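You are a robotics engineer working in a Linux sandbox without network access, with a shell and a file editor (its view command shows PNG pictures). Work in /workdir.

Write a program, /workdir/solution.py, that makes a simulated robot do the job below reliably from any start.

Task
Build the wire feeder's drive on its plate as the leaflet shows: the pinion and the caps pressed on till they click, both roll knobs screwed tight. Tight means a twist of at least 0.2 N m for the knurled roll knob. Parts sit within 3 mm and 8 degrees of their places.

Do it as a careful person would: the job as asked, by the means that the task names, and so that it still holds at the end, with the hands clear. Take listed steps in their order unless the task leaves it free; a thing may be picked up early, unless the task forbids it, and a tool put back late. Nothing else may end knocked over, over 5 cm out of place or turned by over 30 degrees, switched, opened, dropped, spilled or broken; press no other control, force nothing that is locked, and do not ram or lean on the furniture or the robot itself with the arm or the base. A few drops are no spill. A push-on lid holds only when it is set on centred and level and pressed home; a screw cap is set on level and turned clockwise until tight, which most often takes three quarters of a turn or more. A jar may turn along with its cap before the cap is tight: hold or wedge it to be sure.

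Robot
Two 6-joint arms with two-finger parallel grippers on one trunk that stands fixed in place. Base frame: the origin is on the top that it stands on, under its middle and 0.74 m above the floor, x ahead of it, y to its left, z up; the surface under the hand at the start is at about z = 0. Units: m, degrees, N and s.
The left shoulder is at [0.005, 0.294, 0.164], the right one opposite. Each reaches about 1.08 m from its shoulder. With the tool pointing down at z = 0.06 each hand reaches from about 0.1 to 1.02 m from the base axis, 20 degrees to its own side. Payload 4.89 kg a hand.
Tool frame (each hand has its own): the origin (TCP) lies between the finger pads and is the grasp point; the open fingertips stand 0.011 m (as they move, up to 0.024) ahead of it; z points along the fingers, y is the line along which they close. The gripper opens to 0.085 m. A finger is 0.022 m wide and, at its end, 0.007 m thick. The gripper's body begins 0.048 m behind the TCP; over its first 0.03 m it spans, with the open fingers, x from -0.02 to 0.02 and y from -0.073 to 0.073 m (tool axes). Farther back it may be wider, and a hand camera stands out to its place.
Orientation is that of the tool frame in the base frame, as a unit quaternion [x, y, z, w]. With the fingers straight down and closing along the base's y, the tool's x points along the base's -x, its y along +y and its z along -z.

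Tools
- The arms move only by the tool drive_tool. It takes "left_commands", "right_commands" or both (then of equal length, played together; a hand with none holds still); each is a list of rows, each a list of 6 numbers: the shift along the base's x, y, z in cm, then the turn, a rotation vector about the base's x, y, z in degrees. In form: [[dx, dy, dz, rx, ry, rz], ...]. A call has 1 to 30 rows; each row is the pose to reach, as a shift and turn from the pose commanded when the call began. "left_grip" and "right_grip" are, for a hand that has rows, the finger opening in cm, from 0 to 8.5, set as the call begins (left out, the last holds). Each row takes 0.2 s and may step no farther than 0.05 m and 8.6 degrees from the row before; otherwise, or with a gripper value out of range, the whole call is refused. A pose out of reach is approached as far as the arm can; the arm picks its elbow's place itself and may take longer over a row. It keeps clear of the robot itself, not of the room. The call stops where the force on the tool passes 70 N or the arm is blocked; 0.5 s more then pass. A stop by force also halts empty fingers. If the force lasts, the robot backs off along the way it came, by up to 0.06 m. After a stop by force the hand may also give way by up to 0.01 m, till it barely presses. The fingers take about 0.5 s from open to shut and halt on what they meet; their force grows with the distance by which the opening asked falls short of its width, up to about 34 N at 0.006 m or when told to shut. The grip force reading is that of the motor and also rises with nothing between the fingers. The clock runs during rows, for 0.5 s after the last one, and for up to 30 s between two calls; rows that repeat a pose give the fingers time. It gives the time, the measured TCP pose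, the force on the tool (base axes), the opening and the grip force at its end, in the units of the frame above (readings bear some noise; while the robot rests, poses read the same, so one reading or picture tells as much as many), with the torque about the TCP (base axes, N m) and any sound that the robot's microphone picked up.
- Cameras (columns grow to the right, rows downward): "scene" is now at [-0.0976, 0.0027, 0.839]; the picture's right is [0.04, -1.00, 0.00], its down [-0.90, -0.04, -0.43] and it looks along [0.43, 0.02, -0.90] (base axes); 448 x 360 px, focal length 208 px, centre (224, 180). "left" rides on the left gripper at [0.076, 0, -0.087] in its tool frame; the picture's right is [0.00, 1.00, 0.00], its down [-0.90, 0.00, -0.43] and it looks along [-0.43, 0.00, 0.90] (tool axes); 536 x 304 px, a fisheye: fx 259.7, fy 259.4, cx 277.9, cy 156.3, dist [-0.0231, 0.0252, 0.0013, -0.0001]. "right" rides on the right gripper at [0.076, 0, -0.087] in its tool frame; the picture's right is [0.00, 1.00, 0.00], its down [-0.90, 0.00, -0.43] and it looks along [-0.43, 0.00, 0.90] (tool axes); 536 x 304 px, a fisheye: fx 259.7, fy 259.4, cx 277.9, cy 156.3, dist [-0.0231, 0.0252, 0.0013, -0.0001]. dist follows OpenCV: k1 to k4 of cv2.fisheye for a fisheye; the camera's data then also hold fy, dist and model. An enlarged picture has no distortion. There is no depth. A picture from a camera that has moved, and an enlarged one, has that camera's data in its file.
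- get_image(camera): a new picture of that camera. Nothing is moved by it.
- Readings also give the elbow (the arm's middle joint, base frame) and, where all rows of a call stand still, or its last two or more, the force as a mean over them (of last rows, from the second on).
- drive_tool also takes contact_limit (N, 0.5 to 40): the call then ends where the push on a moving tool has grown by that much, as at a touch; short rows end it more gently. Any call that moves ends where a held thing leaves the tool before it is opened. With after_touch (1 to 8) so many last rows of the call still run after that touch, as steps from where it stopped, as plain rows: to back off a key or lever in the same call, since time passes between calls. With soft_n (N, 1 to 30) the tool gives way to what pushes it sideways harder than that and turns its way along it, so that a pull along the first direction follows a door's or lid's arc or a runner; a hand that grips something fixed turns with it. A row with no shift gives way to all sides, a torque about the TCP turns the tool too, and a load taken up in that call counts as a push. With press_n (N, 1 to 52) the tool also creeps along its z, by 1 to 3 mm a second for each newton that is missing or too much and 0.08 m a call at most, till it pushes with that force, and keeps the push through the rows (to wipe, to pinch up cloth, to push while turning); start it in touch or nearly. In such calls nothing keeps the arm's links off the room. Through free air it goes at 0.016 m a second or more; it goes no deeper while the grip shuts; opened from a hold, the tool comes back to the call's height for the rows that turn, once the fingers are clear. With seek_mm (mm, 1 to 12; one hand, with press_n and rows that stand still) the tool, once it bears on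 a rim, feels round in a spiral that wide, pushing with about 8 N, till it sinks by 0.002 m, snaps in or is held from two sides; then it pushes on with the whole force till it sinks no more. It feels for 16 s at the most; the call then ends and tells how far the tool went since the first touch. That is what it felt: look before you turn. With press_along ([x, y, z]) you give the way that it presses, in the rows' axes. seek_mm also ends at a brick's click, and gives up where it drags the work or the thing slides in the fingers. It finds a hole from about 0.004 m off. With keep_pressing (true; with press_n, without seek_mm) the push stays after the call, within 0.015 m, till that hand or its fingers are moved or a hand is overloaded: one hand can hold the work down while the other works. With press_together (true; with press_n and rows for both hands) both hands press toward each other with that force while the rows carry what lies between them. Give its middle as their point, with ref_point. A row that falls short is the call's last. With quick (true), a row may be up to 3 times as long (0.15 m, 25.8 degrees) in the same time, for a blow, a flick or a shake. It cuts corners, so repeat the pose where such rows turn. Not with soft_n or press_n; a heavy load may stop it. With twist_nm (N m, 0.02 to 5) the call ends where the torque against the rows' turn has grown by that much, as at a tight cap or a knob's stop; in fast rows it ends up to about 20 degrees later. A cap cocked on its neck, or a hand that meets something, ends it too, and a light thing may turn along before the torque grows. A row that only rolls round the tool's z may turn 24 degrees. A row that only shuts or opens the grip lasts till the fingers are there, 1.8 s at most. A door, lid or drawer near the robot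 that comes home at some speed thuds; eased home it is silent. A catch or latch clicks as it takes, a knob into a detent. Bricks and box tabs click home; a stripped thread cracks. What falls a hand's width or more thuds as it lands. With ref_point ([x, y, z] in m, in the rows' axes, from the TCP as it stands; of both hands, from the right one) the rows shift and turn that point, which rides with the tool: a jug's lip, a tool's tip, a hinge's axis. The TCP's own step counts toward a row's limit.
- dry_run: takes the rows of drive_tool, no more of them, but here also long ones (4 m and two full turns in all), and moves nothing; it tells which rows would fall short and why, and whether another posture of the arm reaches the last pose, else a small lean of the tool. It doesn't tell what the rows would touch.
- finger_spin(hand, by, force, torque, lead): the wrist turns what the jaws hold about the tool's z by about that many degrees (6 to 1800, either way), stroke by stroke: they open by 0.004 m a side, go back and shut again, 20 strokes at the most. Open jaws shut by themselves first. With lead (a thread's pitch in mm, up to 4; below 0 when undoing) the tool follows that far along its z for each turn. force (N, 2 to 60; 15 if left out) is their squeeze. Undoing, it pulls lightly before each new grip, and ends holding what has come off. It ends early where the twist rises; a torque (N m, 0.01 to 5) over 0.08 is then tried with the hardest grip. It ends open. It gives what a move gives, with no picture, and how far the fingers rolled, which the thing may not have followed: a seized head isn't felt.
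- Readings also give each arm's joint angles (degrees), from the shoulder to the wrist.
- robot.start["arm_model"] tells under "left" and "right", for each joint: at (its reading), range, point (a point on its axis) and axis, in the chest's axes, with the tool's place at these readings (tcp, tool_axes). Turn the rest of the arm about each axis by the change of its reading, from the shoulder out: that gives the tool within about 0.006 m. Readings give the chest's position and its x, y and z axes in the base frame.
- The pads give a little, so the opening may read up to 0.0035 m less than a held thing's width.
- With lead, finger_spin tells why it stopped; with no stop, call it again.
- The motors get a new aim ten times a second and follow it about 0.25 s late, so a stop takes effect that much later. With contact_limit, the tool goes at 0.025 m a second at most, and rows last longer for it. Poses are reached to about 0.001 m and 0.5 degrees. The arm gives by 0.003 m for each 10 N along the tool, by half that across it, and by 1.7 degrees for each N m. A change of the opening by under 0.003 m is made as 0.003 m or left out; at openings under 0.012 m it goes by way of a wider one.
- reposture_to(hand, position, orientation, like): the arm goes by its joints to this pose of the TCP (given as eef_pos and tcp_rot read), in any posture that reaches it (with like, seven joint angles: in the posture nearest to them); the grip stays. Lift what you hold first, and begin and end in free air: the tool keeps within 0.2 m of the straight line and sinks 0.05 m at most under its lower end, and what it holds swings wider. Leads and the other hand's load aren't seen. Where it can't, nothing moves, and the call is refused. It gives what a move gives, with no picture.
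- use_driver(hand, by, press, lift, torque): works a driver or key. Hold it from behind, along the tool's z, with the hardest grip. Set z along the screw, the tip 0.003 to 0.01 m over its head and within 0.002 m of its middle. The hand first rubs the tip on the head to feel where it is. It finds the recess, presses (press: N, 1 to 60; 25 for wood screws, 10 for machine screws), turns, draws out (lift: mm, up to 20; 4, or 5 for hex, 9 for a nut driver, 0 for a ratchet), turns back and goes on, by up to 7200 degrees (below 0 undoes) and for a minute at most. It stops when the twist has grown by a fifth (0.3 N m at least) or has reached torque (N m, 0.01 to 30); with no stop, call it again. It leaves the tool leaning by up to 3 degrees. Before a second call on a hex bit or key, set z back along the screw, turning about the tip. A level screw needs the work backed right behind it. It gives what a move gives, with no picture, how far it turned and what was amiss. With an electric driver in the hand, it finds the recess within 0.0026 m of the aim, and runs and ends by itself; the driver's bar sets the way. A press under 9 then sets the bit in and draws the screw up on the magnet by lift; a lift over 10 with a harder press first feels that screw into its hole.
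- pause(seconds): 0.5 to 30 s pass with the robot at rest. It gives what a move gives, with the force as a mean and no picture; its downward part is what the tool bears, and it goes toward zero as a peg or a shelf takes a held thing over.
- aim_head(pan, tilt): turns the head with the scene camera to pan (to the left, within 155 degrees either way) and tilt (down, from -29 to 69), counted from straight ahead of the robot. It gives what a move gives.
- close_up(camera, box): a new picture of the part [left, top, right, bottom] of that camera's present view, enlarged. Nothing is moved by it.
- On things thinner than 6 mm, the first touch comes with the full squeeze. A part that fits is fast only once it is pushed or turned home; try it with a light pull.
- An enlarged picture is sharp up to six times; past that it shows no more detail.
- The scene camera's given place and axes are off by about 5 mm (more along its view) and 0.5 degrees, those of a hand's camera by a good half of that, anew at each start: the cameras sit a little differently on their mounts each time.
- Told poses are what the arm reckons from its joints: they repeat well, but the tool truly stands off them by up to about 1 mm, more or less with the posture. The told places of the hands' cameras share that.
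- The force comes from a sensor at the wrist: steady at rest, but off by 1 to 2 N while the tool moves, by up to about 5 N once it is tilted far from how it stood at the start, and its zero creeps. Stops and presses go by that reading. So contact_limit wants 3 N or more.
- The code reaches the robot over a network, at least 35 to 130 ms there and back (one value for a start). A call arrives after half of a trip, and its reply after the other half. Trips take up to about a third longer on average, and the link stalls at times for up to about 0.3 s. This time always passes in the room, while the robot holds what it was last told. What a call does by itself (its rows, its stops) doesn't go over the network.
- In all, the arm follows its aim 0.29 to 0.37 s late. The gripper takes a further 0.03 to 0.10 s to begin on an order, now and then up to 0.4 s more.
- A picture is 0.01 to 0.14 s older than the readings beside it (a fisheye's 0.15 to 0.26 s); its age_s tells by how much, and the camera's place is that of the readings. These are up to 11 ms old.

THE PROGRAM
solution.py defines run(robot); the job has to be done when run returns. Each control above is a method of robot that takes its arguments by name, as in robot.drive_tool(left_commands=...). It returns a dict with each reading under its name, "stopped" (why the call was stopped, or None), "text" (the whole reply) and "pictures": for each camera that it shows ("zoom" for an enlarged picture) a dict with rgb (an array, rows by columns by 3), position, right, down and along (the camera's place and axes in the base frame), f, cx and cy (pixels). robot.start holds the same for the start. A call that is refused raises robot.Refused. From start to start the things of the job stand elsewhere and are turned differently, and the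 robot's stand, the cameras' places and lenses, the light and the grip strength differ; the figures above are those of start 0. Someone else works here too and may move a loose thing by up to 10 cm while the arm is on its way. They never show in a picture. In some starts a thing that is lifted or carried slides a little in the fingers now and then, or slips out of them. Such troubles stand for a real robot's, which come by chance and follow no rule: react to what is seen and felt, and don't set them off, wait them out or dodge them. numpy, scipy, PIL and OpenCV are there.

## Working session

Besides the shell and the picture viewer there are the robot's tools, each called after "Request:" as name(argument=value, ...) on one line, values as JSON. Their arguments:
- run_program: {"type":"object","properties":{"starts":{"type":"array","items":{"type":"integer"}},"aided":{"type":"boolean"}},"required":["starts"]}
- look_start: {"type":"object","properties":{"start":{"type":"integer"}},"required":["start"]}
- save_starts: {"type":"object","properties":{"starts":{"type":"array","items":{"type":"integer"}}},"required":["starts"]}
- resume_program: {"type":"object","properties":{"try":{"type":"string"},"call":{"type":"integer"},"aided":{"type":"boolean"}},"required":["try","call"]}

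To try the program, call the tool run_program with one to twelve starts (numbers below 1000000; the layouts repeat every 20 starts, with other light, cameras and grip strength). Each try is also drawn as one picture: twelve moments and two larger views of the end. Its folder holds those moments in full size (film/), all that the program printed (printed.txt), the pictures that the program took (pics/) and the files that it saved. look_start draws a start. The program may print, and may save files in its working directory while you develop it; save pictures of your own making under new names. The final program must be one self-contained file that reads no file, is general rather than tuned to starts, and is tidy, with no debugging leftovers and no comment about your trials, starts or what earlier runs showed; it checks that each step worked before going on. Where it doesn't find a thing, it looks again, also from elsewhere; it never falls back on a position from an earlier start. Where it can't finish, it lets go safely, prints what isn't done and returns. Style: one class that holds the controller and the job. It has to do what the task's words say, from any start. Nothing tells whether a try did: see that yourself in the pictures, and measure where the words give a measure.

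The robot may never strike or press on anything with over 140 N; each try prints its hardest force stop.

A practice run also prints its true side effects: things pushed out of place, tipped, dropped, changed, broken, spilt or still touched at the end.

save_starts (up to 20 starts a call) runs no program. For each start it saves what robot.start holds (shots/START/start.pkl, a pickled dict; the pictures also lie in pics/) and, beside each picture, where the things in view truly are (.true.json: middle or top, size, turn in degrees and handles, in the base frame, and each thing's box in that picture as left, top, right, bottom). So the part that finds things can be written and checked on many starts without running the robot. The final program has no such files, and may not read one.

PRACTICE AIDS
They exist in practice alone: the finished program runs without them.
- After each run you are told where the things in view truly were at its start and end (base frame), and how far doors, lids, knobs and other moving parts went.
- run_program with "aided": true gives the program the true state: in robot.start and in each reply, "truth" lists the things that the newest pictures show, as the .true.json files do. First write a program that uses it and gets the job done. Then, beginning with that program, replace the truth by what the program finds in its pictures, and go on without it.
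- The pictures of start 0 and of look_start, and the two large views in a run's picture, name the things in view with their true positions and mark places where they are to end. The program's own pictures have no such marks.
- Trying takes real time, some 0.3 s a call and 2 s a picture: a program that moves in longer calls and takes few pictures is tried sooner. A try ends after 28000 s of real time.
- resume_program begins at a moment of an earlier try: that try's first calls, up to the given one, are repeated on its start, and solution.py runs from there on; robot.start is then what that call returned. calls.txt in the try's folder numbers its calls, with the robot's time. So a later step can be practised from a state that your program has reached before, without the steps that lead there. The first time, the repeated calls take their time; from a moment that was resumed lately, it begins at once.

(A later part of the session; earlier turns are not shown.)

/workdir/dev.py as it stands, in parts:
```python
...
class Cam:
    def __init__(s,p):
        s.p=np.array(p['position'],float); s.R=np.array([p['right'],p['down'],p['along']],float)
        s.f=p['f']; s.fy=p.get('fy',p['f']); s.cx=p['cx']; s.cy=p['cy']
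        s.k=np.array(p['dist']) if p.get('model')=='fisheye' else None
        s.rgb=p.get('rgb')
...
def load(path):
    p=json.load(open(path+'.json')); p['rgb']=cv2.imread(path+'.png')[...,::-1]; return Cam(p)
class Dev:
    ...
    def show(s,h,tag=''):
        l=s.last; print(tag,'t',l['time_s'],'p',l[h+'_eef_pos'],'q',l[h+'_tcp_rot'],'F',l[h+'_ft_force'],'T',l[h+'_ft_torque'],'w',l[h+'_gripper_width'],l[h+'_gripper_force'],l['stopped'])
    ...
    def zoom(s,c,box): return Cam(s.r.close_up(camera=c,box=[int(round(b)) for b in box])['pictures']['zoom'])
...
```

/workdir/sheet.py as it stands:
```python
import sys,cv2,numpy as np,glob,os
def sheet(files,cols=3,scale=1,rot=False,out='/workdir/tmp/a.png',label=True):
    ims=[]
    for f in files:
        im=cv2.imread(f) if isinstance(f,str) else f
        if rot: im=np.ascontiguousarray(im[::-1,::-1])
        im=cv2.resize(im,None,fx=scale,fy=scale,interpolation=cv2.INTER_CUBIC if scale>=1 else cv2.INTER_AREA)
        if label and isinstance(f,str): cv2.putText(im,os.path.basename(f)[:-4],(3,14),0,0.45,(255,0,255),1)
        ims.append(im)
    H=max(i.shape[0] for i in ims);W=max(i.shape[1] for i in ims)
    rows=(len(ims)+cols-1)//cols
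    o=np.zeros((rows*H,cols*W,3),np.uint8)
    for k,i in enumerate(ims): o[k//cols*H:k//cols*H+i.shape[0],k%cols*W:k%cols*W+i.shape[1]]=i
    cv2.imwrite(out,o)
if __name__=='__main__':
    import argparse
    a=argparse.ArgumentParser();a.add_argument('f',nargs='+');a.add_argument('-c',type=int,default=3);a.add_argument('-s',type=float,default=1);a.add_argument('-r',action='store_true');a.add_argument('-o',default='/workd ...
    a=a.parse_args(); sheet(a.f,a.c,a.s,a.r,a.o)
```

View /workdir/tmp/a.png

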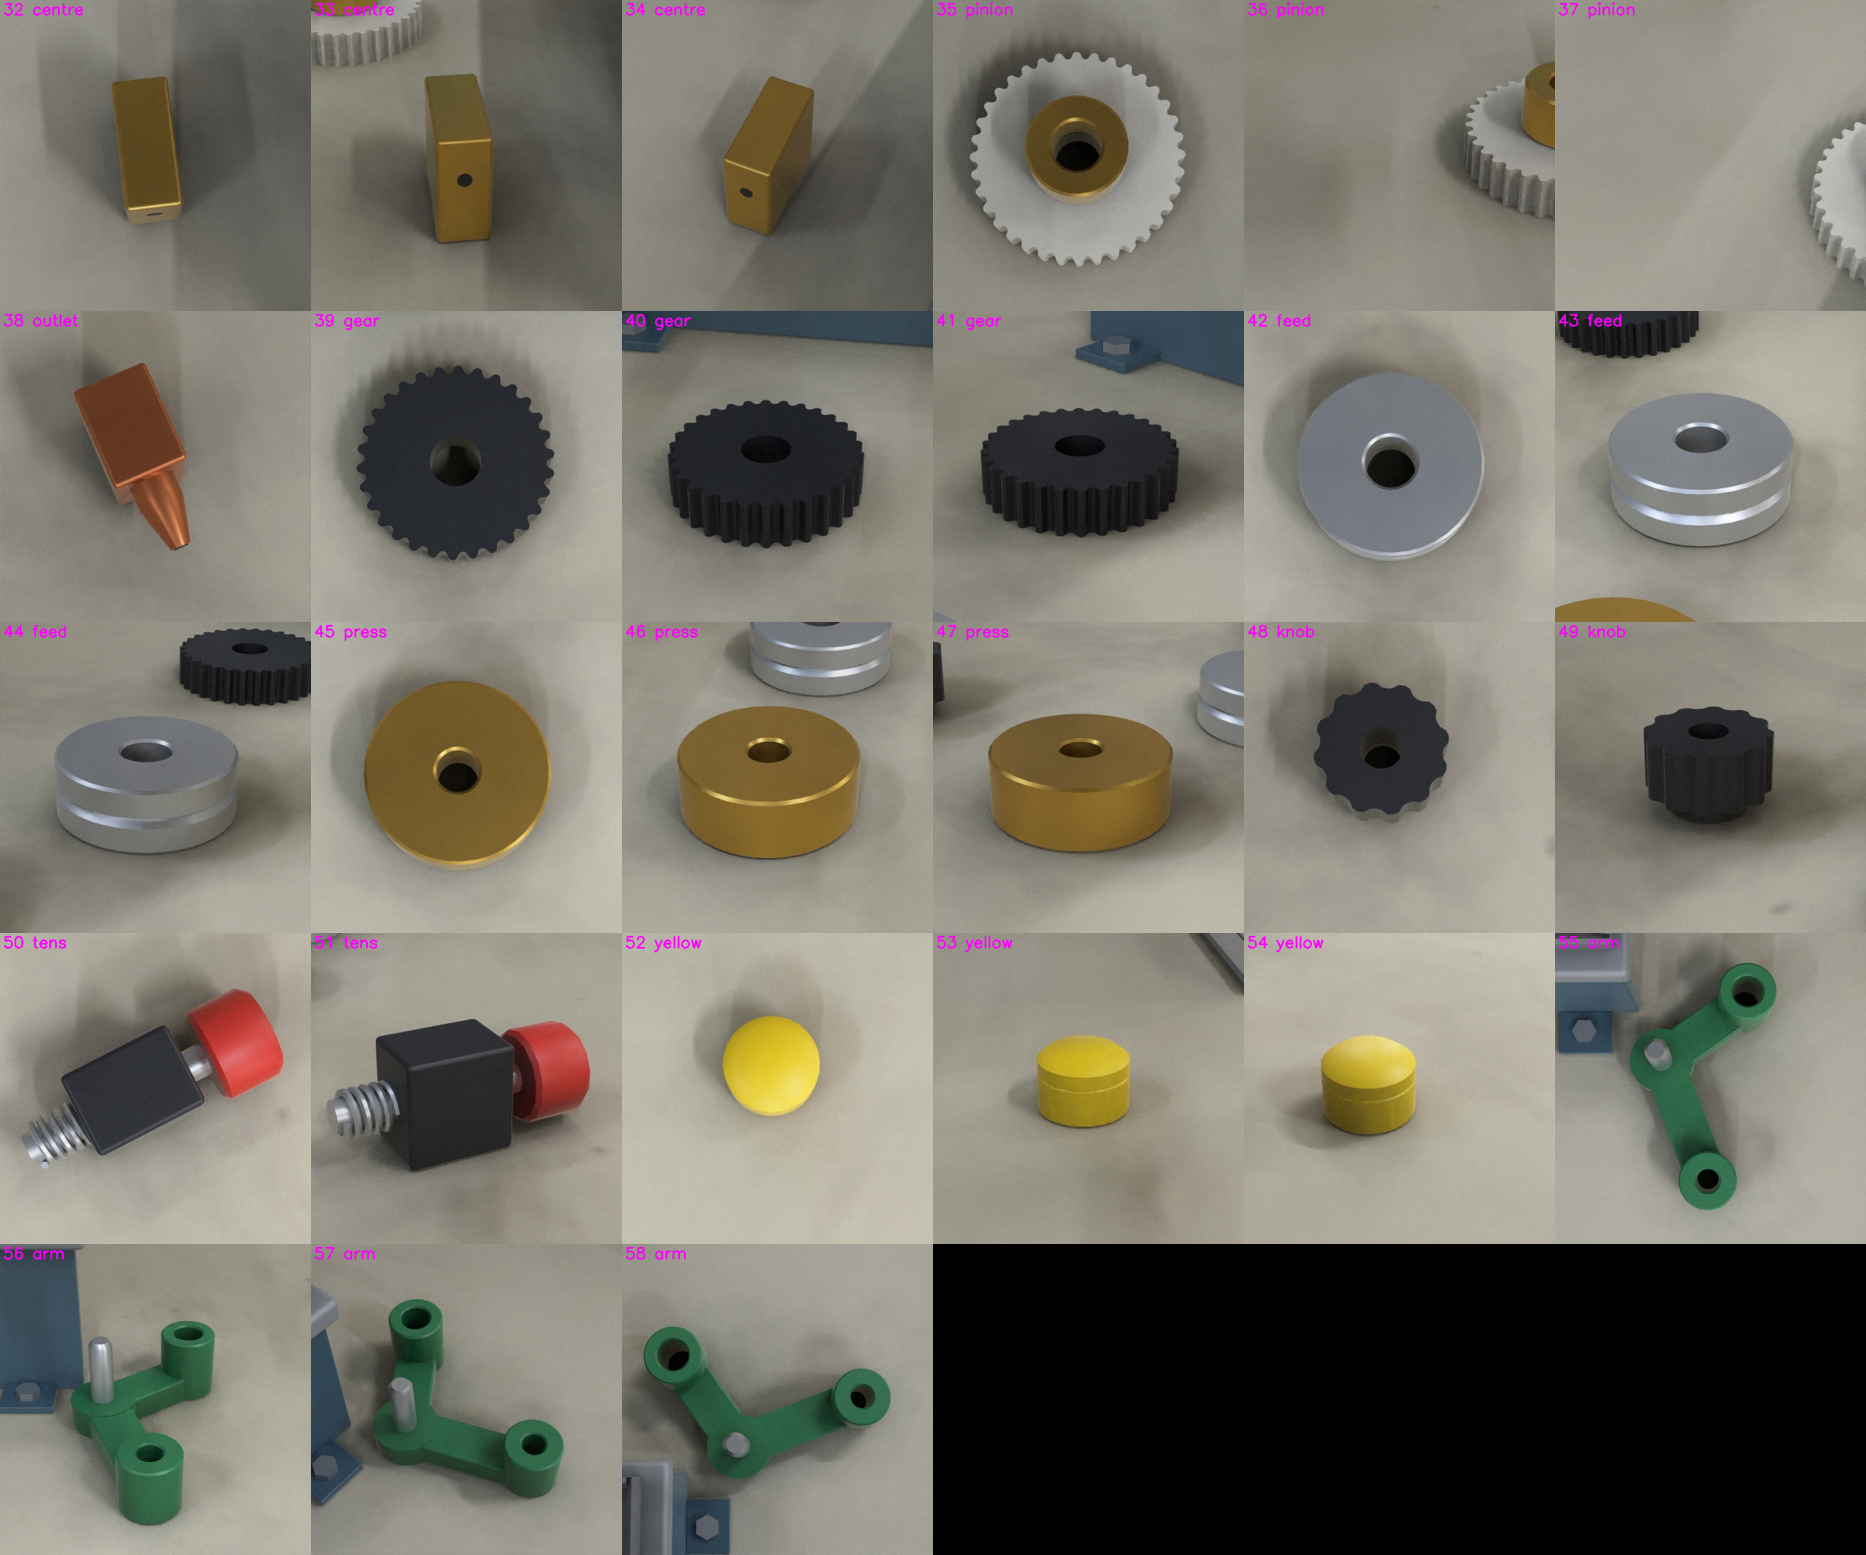

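```bash
cd /workdir; cat > geo.py <<'E'
from types import SimpleNamespace as Record

import cv2
import numpy as np
from scipy.spatial.transform import Rotation

MM = 0.001


def pose(position=(0, 0, 0), rotation=None):
    matrix = np.eye(4)
    matrix[:3, 3] = position
    if rotation is not None:
        matrix[:3, :3] = rotation
    return matrix


def turn(axis, degrees):
    return Rotation.from_euler(axis, degrees, degrees=True).as_matrix()


def flat(x, y, z, yaw=0.0):
    return pose((x, y, z), turn("z", yaw))


def yaw_of(frame):
    return np.degrees(np.arctan2(frame[1, 0], frame[0, 0]))


def moved(frame, points):
    return np.asarray(points, float) @ frame[:3, :3].T + frame[:3, 3]


def inverse(frame):
    return pose(-frame[:3, :3].T @ frame[:3, 3], frame[:3, :3].T)


def nudged(frame, step):
    """The frame after a shift (m) and a turn (rad), both in its own axes."""
    return frame @ pose(step[:3], Rotation.from_rotvec(step[3:]).as_matrix())


def unit(vectors):
    return vectors / (np.linalg.norm(vectors, axis=-1, keepdims=True) + 1e-12)


def prism(near, far, traced=True):
    """A convex solid between two rings of corners (mm), with its faces and edges."""
    near, far = np.asarray(near, float) * MM, np.asarray(far, float) * MM
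    middle = (near.mean(0) + far.mean(0)) / 2
    sides = unit(np.cross(np.roll(near + far, -1, 0) - near - far, far - near))
    sides *= np.sign(np.sum(sides * (near - middle), 1))[:, None]
    axis = np.tile(unit(far.mean(0) - near.mean(0)), (len(near), 1))
    normals = np.vstack([sides, -axis[:1], axis[:1]])
    offsets = np.sum(normals * np.vstack([near, near[:1], far[:1]]), 1)
    edges = np.stack([np.vstack([near, near, far]),
                      np.vstack([far, np.roll(near, -1, 0), np.roll(far, -1, 0)]),
                      np.vstack([sides, sides, sides]),
                      np.vstack([np.roll(sides, 1, 0), -axis, axis])], 1)
    corners = np.vstack([near, far])
    return Record(normals=normals, offsets=offsets, edges=edges if traced else edges[:0], corners=corners,
                  middle=middle, radius=np.linalg.norm(corners - middle, axis=1).max())


def ring(centre, radius, axis=2, count=36):
    angles = np.arange(count) * 2 * np.pi / count
    circle = np.stack([np.cos(angles), np.sin(angles), 0 * angles], 1) * radius
    return np.roll(circle, axis + 1, 1) + centre


def post(x, y, profile, traced=True):
    """Upright solids of revolution from a list of (height, radius)."""
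    return [prism(ring((x, y, z0), r0), ring((x, y, z1), r1), traced)
            for (z0, r0), (z1, r1) in zip(profile, profile[1:]) if z1 > z0]


def rod(axis, centre, profile):
    """Solids of revolution along x or y from a list of (place, radius)."""
    along = np.eye(3)[axis]
    return [prism(ring(centre + along * a, r0, axis, 24), ring(centre + along * b, r1, axis, 24))
            for (a, r0), (b, r1) in zip(profile, profile[1:]) if a != b]


def slab(outline, z0, z1, traced=True):
    return [prism([(x, y, z0) for x, y in outline], [(x, y, z1) for x, y in outline], traced)]


def block(x0, x1, y0, y1, z0, z1, traced=True):
    return slab([(x0, y0), (x1, y0), (x1, y1), (x0, y1)], z0, z1, traced)


def bore(x, y, z, radius):
    """The rim of a hole in a top face: edges without a solid."""
    rim = prism(ring((x, y, z - 1), radius, count=24), ring((x, y, z), radius, count=24))
    rim.edges, rim.normals = rim.edges[-24:], None
    rim.edges[:, 2] = (0, 0, -1)
    return [rim]


def shape(pieces, spacing=1.5, counts=None):
    """Solids plus points sampled along all their edges."""
    edges = np.concatenate([piece.edges for piece in pieces])
    span = edges[:, 1] - edges[:, 0]
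    if counts is None:
        counts = np.maximum(1, np.round(np.linalg.norm(span, axis=1) / (spacing * MM))).astype(int)
    index = np.repeat(np.arange(len(edges)), counts)
    share = np.concatenate([(np.arange(n) + 0.5) / n for n in counts])
    faces = edges[index, 2:]
    return Record(solids=[piece for piece in pieces if piece.normals is not None],
                  points=edges[index, 0] + span[index] * share[:, None], tangents=unit(span[index]), faces=faces,
                  crease=np.sum(faces[:, 0] * faces[:, 1], 1) < 0.8, counts=counts)


def hidden(points, eye, bodies, margin=-0.25 * MM):
    """Which points are hidden from the eye by the (shape, pose) bodies."""
    result = np.zeros(len(points), bool)
    for body, frame in bodies:
        back = inverse(frame)
        start, end = moved(back, points), moved(back, eye)
        ray = end - start
        length2 = np.sum(ray * ray, 1)
        for solid in body.solids:
            share = np.clip(np.sum((solid.middle - start) * ray, 1) / length2, 0, 1)
            gap = np.linalg.norm(start + ray * share[:, None] - solid.middle, axis=1)
            near = np.flatnonzero((gap < solid.radius + margin) & ~result)
            if len(near):
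                room = solid.offsets + margin - start[near] @ solid.normals.T
                rate = ray[near] @ solid.normals.T
                crossing = room / np.where(np.abs(rate) < 1e-12, 1e-12, rate)
                enters = np.where(rate <= -1e-12, crossing, 0).max(1)
                leaves = np.where(rate > -1e-12, crossing, 1).min(1)
                result[near] = enters < leaves
    return result


def view_of(picture):
    frame = pose(picture["position"], np.array([picture["right"], picture["down"], picture["along"]]).T)
    frame[:3, :3] = Rotation.from_matrix(frame[:3, :3]).as_matrix()
    lens = np.array(picture["dist"]) if picture.get("model") == "fisheye" else None
    return Record(frame=frame, focal=np.array([picture["f"], picture.get("fy", picture["f"])]),
                  centre=np.array([picture["cx"], picture["cy"]]) - 0.5, lens=lens,
                  rgb=np.asarray(picture["rgb"]), cache={})


def pixels(view, points, frame=None):
    local = moved(inverse(view.frame if frame is None else frame), points)
    plane = local[..., :2] / np.maximum(local[..., 2:], 1e-3)
    if view.lens is not None:
        radius = np.linalg.norm(plane, axis=-1, keepdims=True) + 1e-12
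        angle = np.arctan(radius)
        plane = plane / radius * angle * np.polyval(np.r_[view.lens[::-1], 1], angle ** 2)
    return plane * view.focal + view.centre


def inside(view, places, border=3):
    height, width = view.rgb.shape[:2]
    return np.all((places > border) & (places < (width - 1 - border, height - 1 - border)), -1)


def sample(image, places):
    places = np.ascontiguousarray(places, np.float32)
    return cv2.remap(image, places, None, cv2.INTER_LINEAR, borderMode=cv2.BORDER_REPLICATE)


def toned(view, blur):
    """The picture, blurred, on a scale on which dark and bright edges count alike."""
    if blur not in view.cache:
        view.cache[blur] = cv2.GaussianBlur(np.log(view.rgb.astype(np.float32) + 25), (0, 0), blur)
    return view.cache[blur]


def contour(view, body, frame, others=()):
    """Indices of the body's edge points that the view should show."""
    eye = view.frame[:3, 3]
    facing = np.einsum("nkj,nj->nk", body.faces, moved(inverse(frame), eye) - body.points) > 0
    index = np.flatnonzero((facing[:, 0] != facing[:, 1]) | (body.crease & facing[:, 0]))
    index = index[inside(view, pixels(view, moved(frame, body.points[index])))]
    index = index[~hidden(moved(frame, body.points[index]), eye, [(body, frame)])]
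    return index[~hidden(moved(frame, body.points[index]), eye, others, 0.8 * MM)]


def edge_axes(view, body, frame, index):
    """Pixels of edge points, with the edge's direction and normal in the picture."""
    places = pixels(view, moved(frame, body.points[index]))
    along = unit(pixels(view, moved(frame, body.points[index] + body.tangents[index] * 0.1 * MM)) - places)
    return places, along, along[:, ::-1] * (1, -1)


def pixel_size(view, point):
    return np.linalg.norm(point - view.frame[:3, 3]) / view.focal[0]


def find_edges(view, body, frame, reach, others=()):
    """For each visible edge point, the best picture edge within reach (m) across it."""
    index = contour(view, body, frame, others)
    if len(index) < 4:
        return None
    places, along, across = edge_axes(view, body, frame, index)
    size = pixel_size(view, moved(frame, body.points[index].mean(0)))
    half = int(max(3, np.ceil(reach / size)))
    steps, taps = np.arange(-half - 1, half + 2), np.linspace(-1, 1, 5) * max(1.0, 0.7 * MM / size)
    grid = places[:, None] + across[:, None] * steps[:, None]
    profile = np.mean([sample(toned(view, 1.0), grid + along[:, None] * tap) for tap in taps], 0)
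    slope = np.linalg.norm(profile[:, 2:] - profile[:, :-2], axis=2)
    peak = (slope[:, 1:-1] >= slope[:, 2:]) & (slope[:, 1:-1] > slope[:, :-2])
    merit = np.sqrt(slope[:, 1:-1]) * peak * np.exp(-0.5 * (steps[2:-2] / (0.7 * half)) ** 2)
    best, rows = merit.argmax(1) + 1, np.arange(len(index))
    before, top, after = (slope[rows, best + k] for k in (-1, 0, 1))
    offset = steps[best + 1] + np.clip(0.5 * (before - after) / (before - 2 * top + after - 1e-9), -1, 1)
    weight = top ** 2 / (top ** 2 + 0.06 ** 2) * (merit.max(1) > 0)
    return Record(view=view, index=index, points=body.points[index], across=across, weight=weight, size=size,
                  found=places + across * offset[:, None])


def misfit(match, frame, camera=None):
    """How far (m) the model's edges lie from the matched picture edges."""
    places = pixels(match.view, moved(frame, match.points), camera)
    return np.sum((places - match.found) * match.across, 1) * match.size


def solve(residuals, weights, start, spread, noise):
    """Robust least squares that keeps each unknown within about its spread of zero; gives values and errors."""
    values, spread = np.array(start, float), np.asarray(spread, float)
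    base = residuals(values)
    slopes = np.stack([(residuals(values + 1e-6 * row) - base) / 1e-6 for row in np.eye(len(values))], 1) * spread
    change = np.zeros(len(values))
    for widen in (4, 3, 2, 1.5, 1, 1, 1, 1):
        error = base + slopes @ change
        gain = weights / (1 + (error / (noise * widen)) ** 2) ** 2 / (4 * noise) ** 2
        normal = slopes.T @ (slopes * gain[:, None]) + np.eye(len(values))
        change -= np.linalg.solve(normal, slopes.T @ (gain * error) + values / spread + change)
    return values + change * spread, np.sqrt(np.diag(np.linalg.inv(normal))) * spread
E
cat > measure.py <<'E'
from geo import *
import pickle, dev
from sheet import sheet
def toview(c):
    p=dict(position=c.p,right=c.R[0],down=c.R[1],along=c.R[2],f=c.f,fy=c.fy,cx=c.cx,cy=c.cy,rgb=c.rgb)
    if c.k is not None: p.update(model='fisheye',dist=c.k)
    v=view_of(p); v.told=v.frame.copy(); return v
def draw(view,body,frame,others=(),scale=1,im=None,col=(0,0,255)):
    if im is None: im=cv2.resize(np.ascontiguousarray(view.rgb[...,::-1]),None,fx=scale,fy=scale,interpolation=cv2.INTER_CUBIC)
    idx=contour(view,body,frame,others)
    for u,v in (pixels(view,moved(frame,body.points[idx]))+0.5)*scale-0.5:
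        cv2.circle(im,(int(round(u*8)),int(round(v*8))),7,col,-1,cv2.LINE_AA,3)
    return im
def tipz(w): return 11+np.sqrt(57.5**2-(w/2-5.7)**2)-44
def fingers(w):
    t=tipz(w); o=[]
    for s in (1,-1):
        y=sorted((s*w/2,s*(w/2+7.5))); o+=block(-11.2,11.2,*y,t-38,t+0.3)
        y=sorted((s*(w/2+7),s*(w/2+14))); o+=block(-11.2,11.2,*y,t-42,t-5)
        y=sorted((s*(w/2+2),s*(w/2+33))); o+=block(-18,18,*y,t-75,t-38)
    return shape(o,10)
def bundle(views,groups,build,dims,frame0,fixed=(),mount=None,free_mount=True,reaches=(4,3,2,1.5,1,0.8,0.6,0.6),dof=(1,1,1,0,0,1),dimspread=1.0,others=None,verbose=True):
    names=[k for k in dims if k not in fixed]; G=max(groups)+1
    counts=shape(build(dims)).counts
    x=np.zeros(12+len(names)+6*G)
    if mount is not None: x[6:12]=0
    m0=np.zeros(6) if mount is None else mount
    spread=np.r_[np.array([.02,.02,.01,.01,.01,.3])*(np.array(dof)+1e-6),np.array([.004]*3+[.008]*3)*(1 if free_mount else 1e-5),[dimspread*1e-3]*len(names),([.0003]*3+[.0005]*3)*G]
    memo={}
    def unpack(x):
        key=tuple(x[12:12+len(names)])
        if key not in memo:
            d=dict(dims); d.update({k:dims[k]+v*1000 for k,v in zip(names,key)}); memo[key]=(d,shape(build(d),counts=counts))
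        d,body=memo[key]
        e=x[12+len(names):].reshape(G,6)
        return d,body,nudged(frame0,x[:6]),[nudged(nudged(v.told,m0+x[6:12]),e[g]) for v,g in zip(views,groups)]
    for it,reach in enumerate(reaches):
        d,body,fr,cams=unpack(x)
        for v,c in zip(views,cams): v.frame=c
        ms=[find_edges(v,body,fr,reach*MM,[(fingers(85),v.tool)]) for v in views]
        def res(x):
            d,body,fr,cams=unpack(x); out=[]
            for m,c in zip(ms,cams):
                if m is not None: m.points=body.points[m.index]; out.append(misfit(m,fr,c))
            return np.concatenate(out)
        w=np.concatenate([m.weight for m in ms if m is not None])
        sp=spread.copy()
        if it<2: sp[12:12+len(names)]*=0.05
        x,err=solve(res,w,x,sp,max(0.12,reach/6)*MM)
    r=res(x); d,body,fr,cams=unpack(x)
    for v,c in zip(views,cams): v.frame=c
    if verbose:
        print('n',len(r),'median',np.median(np.abs(r[w>.5]))*1000,'pose',fr[:3,3].round(5),yaw_of(fr).round(2),'mount',(x[6:9]*1000).round(2),np.degrees(x[9:12]).round(3))
        print({k:round(float(d[k]),2) for k in names})
    return d,body,fr,m0+x[6:12],x[12+len(names):].reshape(G,6)
def loadrec(path):
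    rec=pickle.load(open(path,'rb'))
    for r in rec:
        r['view']=toview(r['cam']); r['view'].tool=pose(r['pose'][0],r['pose'][1].as_matrix())
    return rec
E
cat > m_plate.py <<'E'
from measure import *
def pocket(x,y,a,b,d):
    # inner half sizes a,b
    t,h,c,e=d['wall'],d['wh'],d['wc'],d['we']; o=[]
    for s in (1,-1):
        prof=[(0,0),(t,0),(t,h),(c,h),(0,h-e)]
        o.append(prism([(x+s*(a+p),y-b-t,z) for p,z in prof],[(x+s*(a+p),y+b+t,z) for p,z in prof]))
        o.append(prism([(x-a-t,y+s*(b+p),z) for p,z in prof],[(x+a+t,y+s*(b+p),z) for p,z in prof]))
    return o
def plate(d):
    # x to the right, y away from the robot
    o=block(-d['W'],d['W'],-d['D'],d['D'],-d['T'],0)
    o+=post(0,d['py'],[(0,d['pr']),(d['ph']-d['ch'],d['pr']),(d['ph'],d['pt'])])
    o+=pocket(0,d['cy'],d['ca'],d['cb'],d)
    for s in (1,-1):
        o+=post(s*d['sx'],d['sy'],[(0,d['sr']),(d['s1']-1,d['sr']),(d['s1'],d['s2']),(d['sh']-1,d['s2']),(d['sh'],d['st'])])
        o+=post(s*d['vx'],d['vy'],[(0,d['vr']),(d['vh']-d['ch'],d['vr']),(d['vh'],d['vt'])])
        o+=post(s*d['ex'],d['ey'],[(0,d['er']),(d['eh']-d['ech'],d['er']),(d['eh'],d['et'])])
        o+=pocket(s*d['gx'],d['gy'],d['ga'],d['gb'],d)+pocket(s*d['tx'],d['ty'],d['ta'],d['tb'],d)
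    return o
dims=dict(W=99.8,D=79.8,T=5,wall=3,wh=5,wc=1.2,we=2,py=-49,pr=5,ph=18,pt=3.5,ch=2.5,cy=-8,ca=14.4,cb=6.4,sx=36,sy=-27,sr=5,s1=24,s2=4.2,sh=32,st=3.3,vx=18,vy=44,vr=5,vh=32,vt=3.5,ex=82,ey=26,er=3,eh=11,et=2,ech=1.5,gx=80,gy=-8,ga=11.4,gb=8.4,tx=82,ty=61,ta=9.4,tb=12.4)
if __name__=='__main__':
    rec=[r for r in loadrec('runs/009_start18/rec.pkl') if r['tag']=='plate']
    views=[r['view'] for r in rec]
    body=shape(plate(dims))
    sheet([draw(v,body,flat(0.327,-0.005,0.066,-90))[::-1,::-1] for v in views[:4]],2,1)
E
python3 m_plate.py
```

```text
(no output)
```

View /workdir/tmp/a.png

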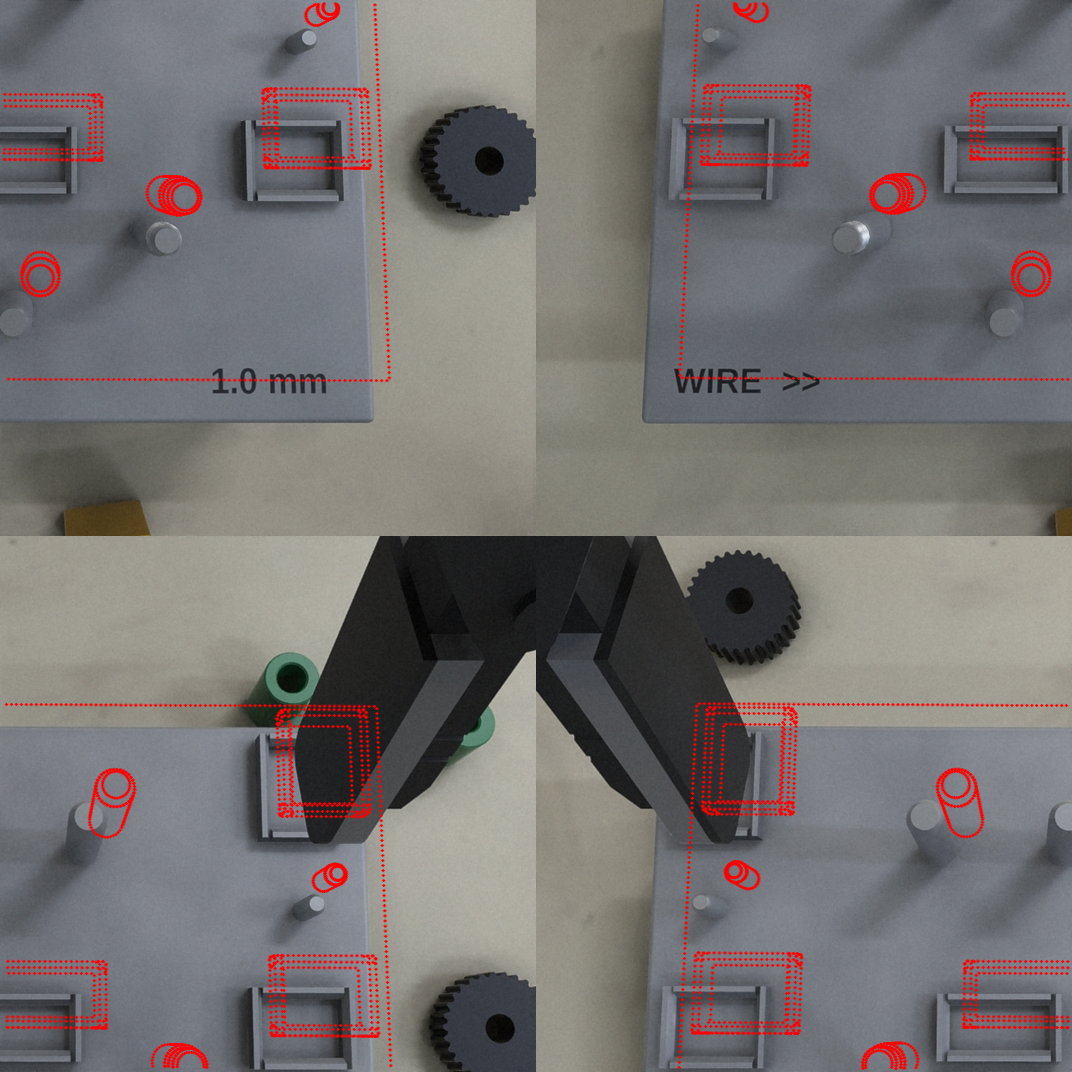

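```bash
cd /workdir; cat > m_plate2.py <<'E'
from m_plate import *
import time
rec=[r for r in loadrec('runs/009_start18/rec.pkl') if r['tag']=='plate']
views=[r['view'] for r in rec]; t=time.time()
d,body,fr,mount,e=bundle(views,[i//4 for i in range(len(views))],plate,dims,flat(0.3195,0.001,0.070,-90),reaches=(8,6,4,3,2,1.5,1,0.8,0.6,0.6),dof=(1,1,1,.2,.2,1),dimspread=1.5)
print(time.time()-t); print((e*1000).round(2)); print(fr.round(4))
pickle.dump((d,fr,mount),open('tmp/plate18.pkl','wb'))
sheet([draw(v,body,fr,[(fingers(85),v.tool)],1.6)[::-1,::-1] for v in (views[0],views[4],views[7],views[9])],2,1)
E
python3 m_plate2.py
```

```text
Traceback (most recent call last):
  File "/workdir/m_plate2.py", line 5, in <module>
    d,body,fr,mount,e=bundle(views,[i//4 for i in range(len(views))],plate,dims,flat(0.3195,0.001,0.070,-90),reaches=(8,6,4,3,2,1.5,1,0.8,0.6,0.6),dof=(1,1,1,.2,.2,1),dimspread=1.5)
                      ~~~~~~^^^^^^^^^^^^^^^^^^^^^^^^^^^^^^^^^^^^^^^^^^^^^^^^^^^^^^^^^^^^^^^^^^^^^^^^^^^^^^^^^^^^^^^^^^^^^^^^^^^^^^^^^^^^^^^^^^^^^^^^^^^^^^^^^^^^^^^^^^^^^^^^^^^^^^^^^
  File "/workdir/measure.py", line 38, in bundle
    d,body,fr,cams=unpack(x)
                   ~~~~~~^^^
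  File "/workdir/measure.py", line 33, in unpack
    d=dict(dims); d.update({k:dims[k]+v*1000 for k,v in zip(names,key)}); memo[key]=(d,shape(build(d),counts=counts))
                                                                                       ~~~~~^^^^^^^^^^^^^^^^^^^^^^^^
  File "/workdir/geo.py", line 106, in shape
    index = np.repeat(np.arange(len(edges)), counts)
ValueError: operands could not be broadcast together with shape (2040,) (2256,)
```

View /workdir/tmp/a.png

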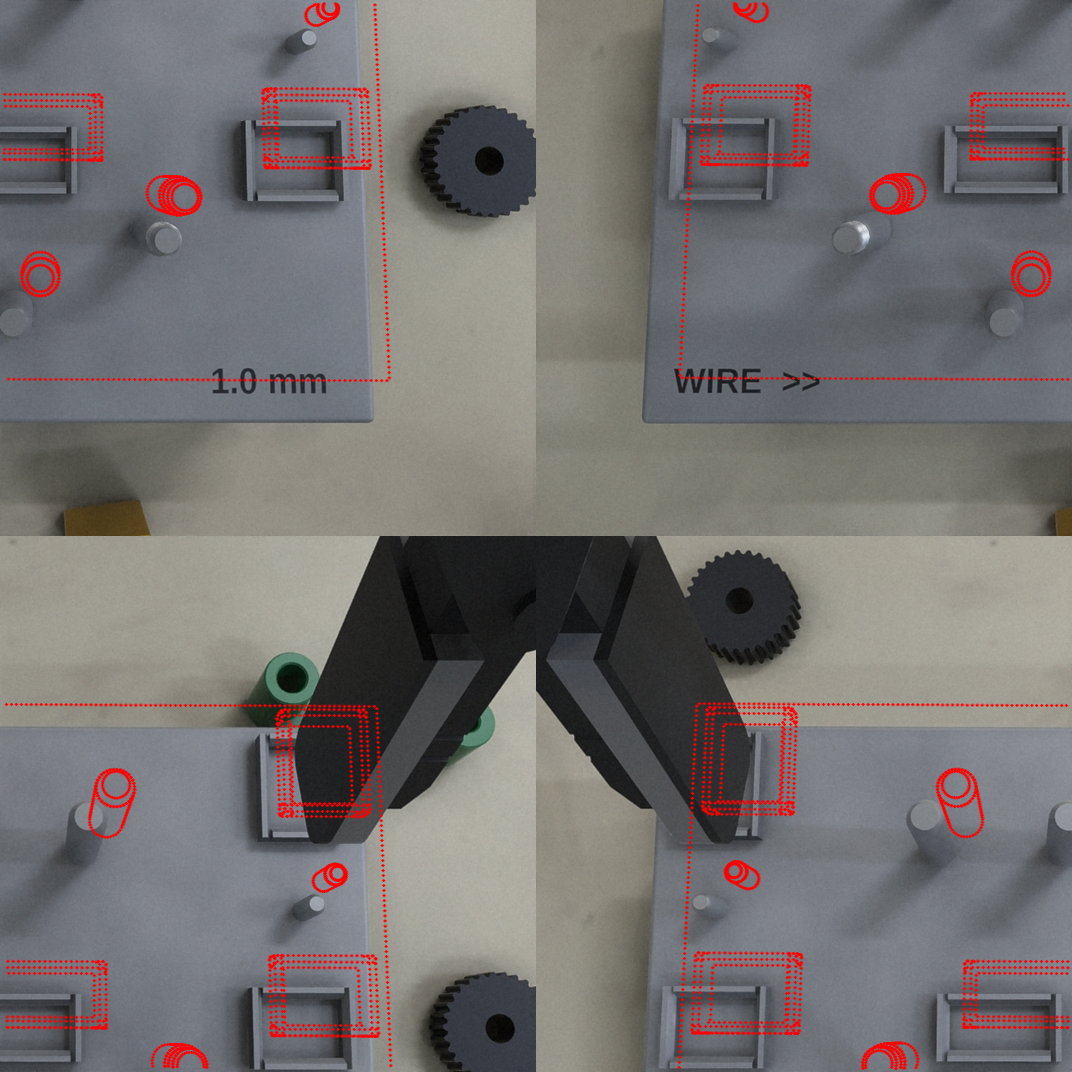

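```bash
cd /workdir; rm tmp/a.png; cat > m_plate2.py <<'E'
from m_plate import *
import time
rec=[r for r in loadrec('runs/009_start18/rec.pkl') if r['tag']=='plate']
views=[r['view'] for r in rec]; t=time.time(); G=[i//4 for i in range(len(views))]
d,body,fr,mount,e=bundle(views,G,plate,dims,flat(0.3195,0.001,0.068,-90),reaches=(8,6,5,4,3,2,1.5,1),dof=(1,1,1,.2,.2,1),fixed=list(dims))
print(time.time()-t); print((e*1000).round(2)); print(fr.round(4))
pickle.dump((d,fr,mount),open('tmp/plate18.pkl','wb'))
sheet([draw(v,body,fr,[(fingers(85),v.tool)],1.6)[::-1,::-1] for v in (views[0],views[4],views[7],views[9])],2,1)
E
python3 m_plate2.py
```

```text
n 37188 median 0.22502247697394143 pose [ 0.31816 -0.00055  0.06678] -90.33 mount [-1.04 -0.89  3.51] [-0.346 -0.54   0.406]
{}
5.374996185302734
[[ 0.   -0.08  0.   -0.01  0.02  0.23]
 [-0.08  0.21 -0.11 -0.05 -0.18  0.37]
 [ 0.   -0.06 -0.2  -0.12  0.   -0.16]
 [ 0.01  0.01  0.25 -0.12 -0.   -0.15]
 [-0.06  0.13 -0.07 -0.04 -0.15  0.23]
 [ 0.12 -0.13  0.17  0.24  0.18 -0.47]
 [ 0.15 -0.01  0.16  0.08  0.17 -0.09]
 [-0.15 -0.08 -0.18 -0.02 -0.06  0.06]]
[[-5.800e-03  1.000e+00 -4.400e-03  3.182e-01]
 [-1.000e+00 -5.800e-03 -4.400e-03 -5.000e-04]
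 [-4.400e-03  4.300e-03  1.000e+00  6.680e-02]
 [ 0.000e+00  0.000e+00  0.000e+00  1.000e+00]]
```

View /workdir/tmp/a.png

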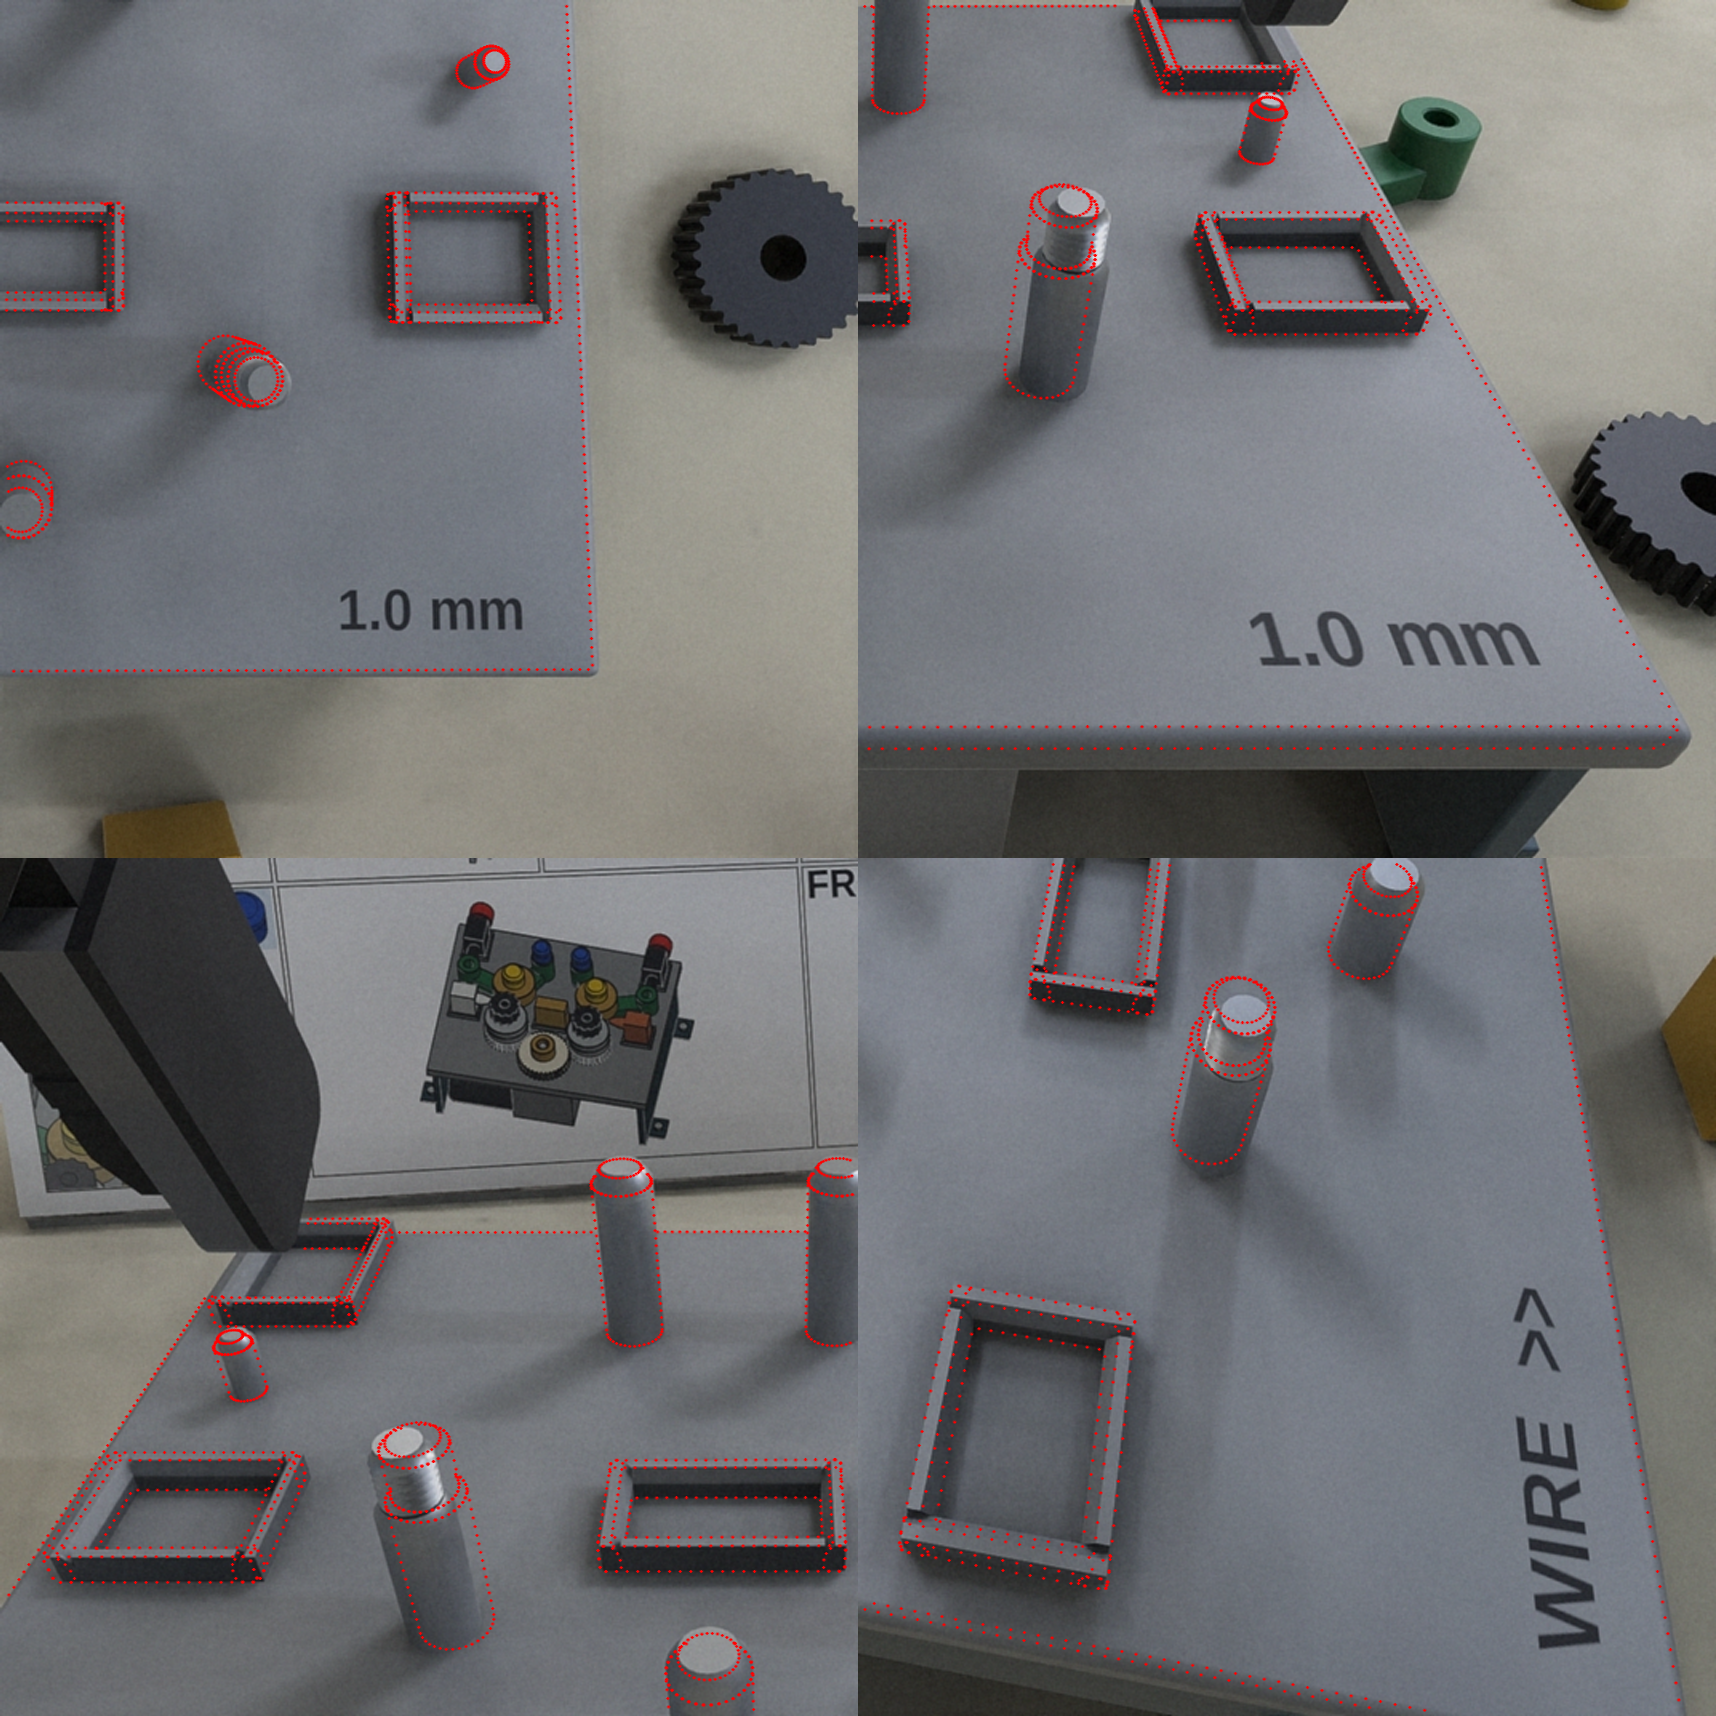

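```bash
cd /workdir; rm tmp/a.png; python3 - <<'E'
s=open('m_plate.py').read()
s=s.replace("o=block(-d['W'],d['W'],-d['D'],d['D'],-d['T'],0)","""rect=lambda i,z:[(-d['W']+i,-d['D']+i,z),(d['W']-i,-d['D']+i,z),(d['W']-i,d['D']-i,z),(-d['W']+i,d['D']-i,z)]
    b=d['bev']; o=[prism(rect(0,-b),rect(b,0)),prism(rect(0,-d['T']),rect(0,-b))]""")
s=s.replace("W=99.8,D=79.8,T=5","W=100,D=80,T=7.5,bev=0.8").replace("sx=36","sx=37.6").replace("ga=11.4","ga=10.6").replace("gx=80","gx=79.8").replace("eh=11","eh=12").replace("s1=24","s1=23").replace("s2=4.2","s2=4").replace("st=3.3","st=3").replace("ph=18","ph=19").replace("wall=3,","wall=2.8,")
s=s.replace("(d['s1']-1,d['sr']),(d['s1'],d['s2']),(d['sh']-1,d['s2'])","(d['s1']-1.5,d['sr']),(d['s1'],d['s2']),(d['sh']-1.5,d['s2'])")
open('m_plate.py','w').write(s)
E
cat > m_plate2.py <<'E'
from m_plate import *
import time,glob
rec=[r for r in loadrec('runs/009_start18/rec.pkl') if r['tag']=='plate']
views=[r['view'] for r in rec]; t=time.time(); G=[i//4 for i in range(len(views))]
_,fr,mount=pickle.load(open('tmp/plate18.pkl','rb'))
d,body,fr,mount,e=bundle(views,G,plate,dims,fr,mount=mount,reaches=(2,1.5,1.5,1.2,1,.8,.8,.6,.6,.6),dof=(1,1,1,.2,.2,1),fixed=['ch','ech'],dimspread=0.4)
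print(time.time()-t); print((e*1000).round(2)); print(fr.round(4))
pickle.dump((d,fr,mount),open('tmp/plate18b.pkl','wb'))
ims=[draw(v,body,fr,[(fingers(85),v.tool)],1.6)[::-1,::-1] for v in (views[4],views[7])]
views=[toview(dev.load(f[:-4])) for f in sorted(glob.glob('runs/007_start5/pics/*zoom.png'))[:16]]
for v in views: v.tool=v.told@inverse(pose((0.076,0,-0.087),np.array([[0,1,0],[-.903,0,-.43],[-.43,0,.903]]).T))
G=[i//4 for i in range(16)]
d,body,fr,mount,e=bundle(views,G,plate,d,flat(0.3202,-0.0007,0.066,-89.7),reaches=(6,5,4,3,2,1.5,1),dof=(1,1,1,.2,.2,1),fixed=list(dims))
d,body,fr,mount,e=bundle(views,G,plate,d,fr,mount=mount,reaches=(1.5,1.2,1,.8,.8,.6,.6,.6),dof=(1,1,1,.2,.2,1),fixed=['ch','ech'],dimspread=0.4)
print((e*1000).round(2)); print(fr.round(4))
pickle.dump((d,fr,mount),open('tmp/plate5b.pkl','wb'))
ims+=[draw(v,body,fr,[(fingers(85),v.tool)],1.6)[::-1,::-1] for v in (views[4],views[7])]
sheet(ims,2)
E
python3 m_plate2.py
```

```text
n 44175 median 0.07727844160316491 pose [ 0.31844 -0.00062  0.06666] -90.03 mount [-0.74  0.82  0.58] [ 0.225  0.213 -0.277]
{'W': 100.02, 'D': 80.12, 'T': 8.7, 'bev': 0.02, 'wall': 3.02, 'wh': 5.03, 'wc': 1.44, 'we': 2.37, 'py': -49.79, 'pr': 4.95, 'ph': 19.79, 'pt': 3.45, 'cy': -8.25, 'ca': 14.23, 'cb': 6.32, 'sx': 37.59, 'sy': -28.05, 'sr': 4.94, 's1': 23.19, 's2': 3.87, 'sh': 32.23, 'st': 2.92, 'vx': 17.81, 'vy': 43.17, 'vr': 4.91, 'vh': 32.7, 'vt': 3.43, 'ex': 81.1, 'ey': 25.39, 'er': 2.96, 'eh': 11.97, 'et': 1.91, 'gx': 79.9, 'gy': -8.24, 'ga': 10.44, 'gb': 8.3, 'tx': 81.92, 'ty': 61.06, 'ta': 8.52, 'tb': 12.24}
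15.791897058486938
[[ 0.11 -0.01  0.37  0.41  0.08  0.27]
 [ 0.07  0.07  0.06 -0.23  0.2  -0.08]
 [-0.04  0.05 -0.13 -0.09 -0.05  0.36]
 [-0.02 -0.05  0.3   0.11 -0.12  0.03]
 [ 0.14  0.06  0.12 -0.2   0.09 -0.22]
 [-0.01 -0.2  -0.53  0.11  0.21 -0.28]
 [ 0.01 -0.02 -0.66 -0.18  0.15 -0.28]
 [-0.25  0.1   0.47  0.08 -0.55  0.19]]
[[-5.000e-04  1.000e+00  2.000e-04  3.184e-01]
 [-1.000e+00 -5.000e-04  0.000e+00 -6.000e-04]
 [ 0.000e+00 -2.000e-04  1.000e+00  6.670e-02]
 [ 0.000e+00  0.000e+00  0.000e+00  1.000e+00]]
n 23626 median 0.1546080901619793 pose [3.1805e-01 1.0000e-04 6.5950e-02] -90.13 mount [ 0.5  -1.49 -0.14] [ 0.158 -0.053  0.446]
{}
n 23600 median 0.09157387542704282 pose [3.1815e-01 1.7000e-04 6.6100e-02] -89.89 mount [-0.47  0.08 -0.19] [-0.001  0.141 -0.239]
{'W': 100.27, 'D': 80.0, 'T': 9.81, 'bev': 0.06, 'wall': 3.09, 'wh': 5.11, 'wc': 1.44, 'we': 2.18, 'py': -49.8, 'pr': 4.93, 'ph': 19.85, 'pt': 3.46, 'cy': -8.33, 'ca': 14.17, 'cb': 6.27, 'sx': 37.57, 'sy': -28.11, 'sr': 4.94, 's1': 23.26, 's2': 3.94, 'sh': 32.38, 'st': 2.93, 'vx': 17.78, 'vy': 43.01, 'vr': 4.89, 'vh': 32.84, 'vt': 3.46, 'ex': 81.05, 'ey': 25.28, 'er': 3.0, 'eh': 11.92, 'et': 1.95, 'gx': 79.91, 'gy': -8.32, 'ga': 10.4, 'gb': 8.24, 'tx': 81.97, 'ty': 60.99, 'ta': 8.46, 'tb': 12.17}
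[[ 0.14 -0.15  0.48  0.19  0.07  0.02]
 [-0.05  0.17 -0.19  0.17  0.09 -0.3 ]
 [ 0.07  0.03 -0.15 -0.1  -0.08  0.4 ]
 [-0.17 -0.05 -0.14 -0.27 -0.07 -0.14]]
[[ 2.000e-03  1.000e+00  2.000e-03  3.181e-01]
 [-1.000e+00  2.000e-03  1.100e-03  2.000e-04]
 [ 1.100e-03 -2.000e-03  1.000e+00  6.610e-02]
 [ 0.000e+00  0.000e+00  0.000e+00  1.000e+00]]
```

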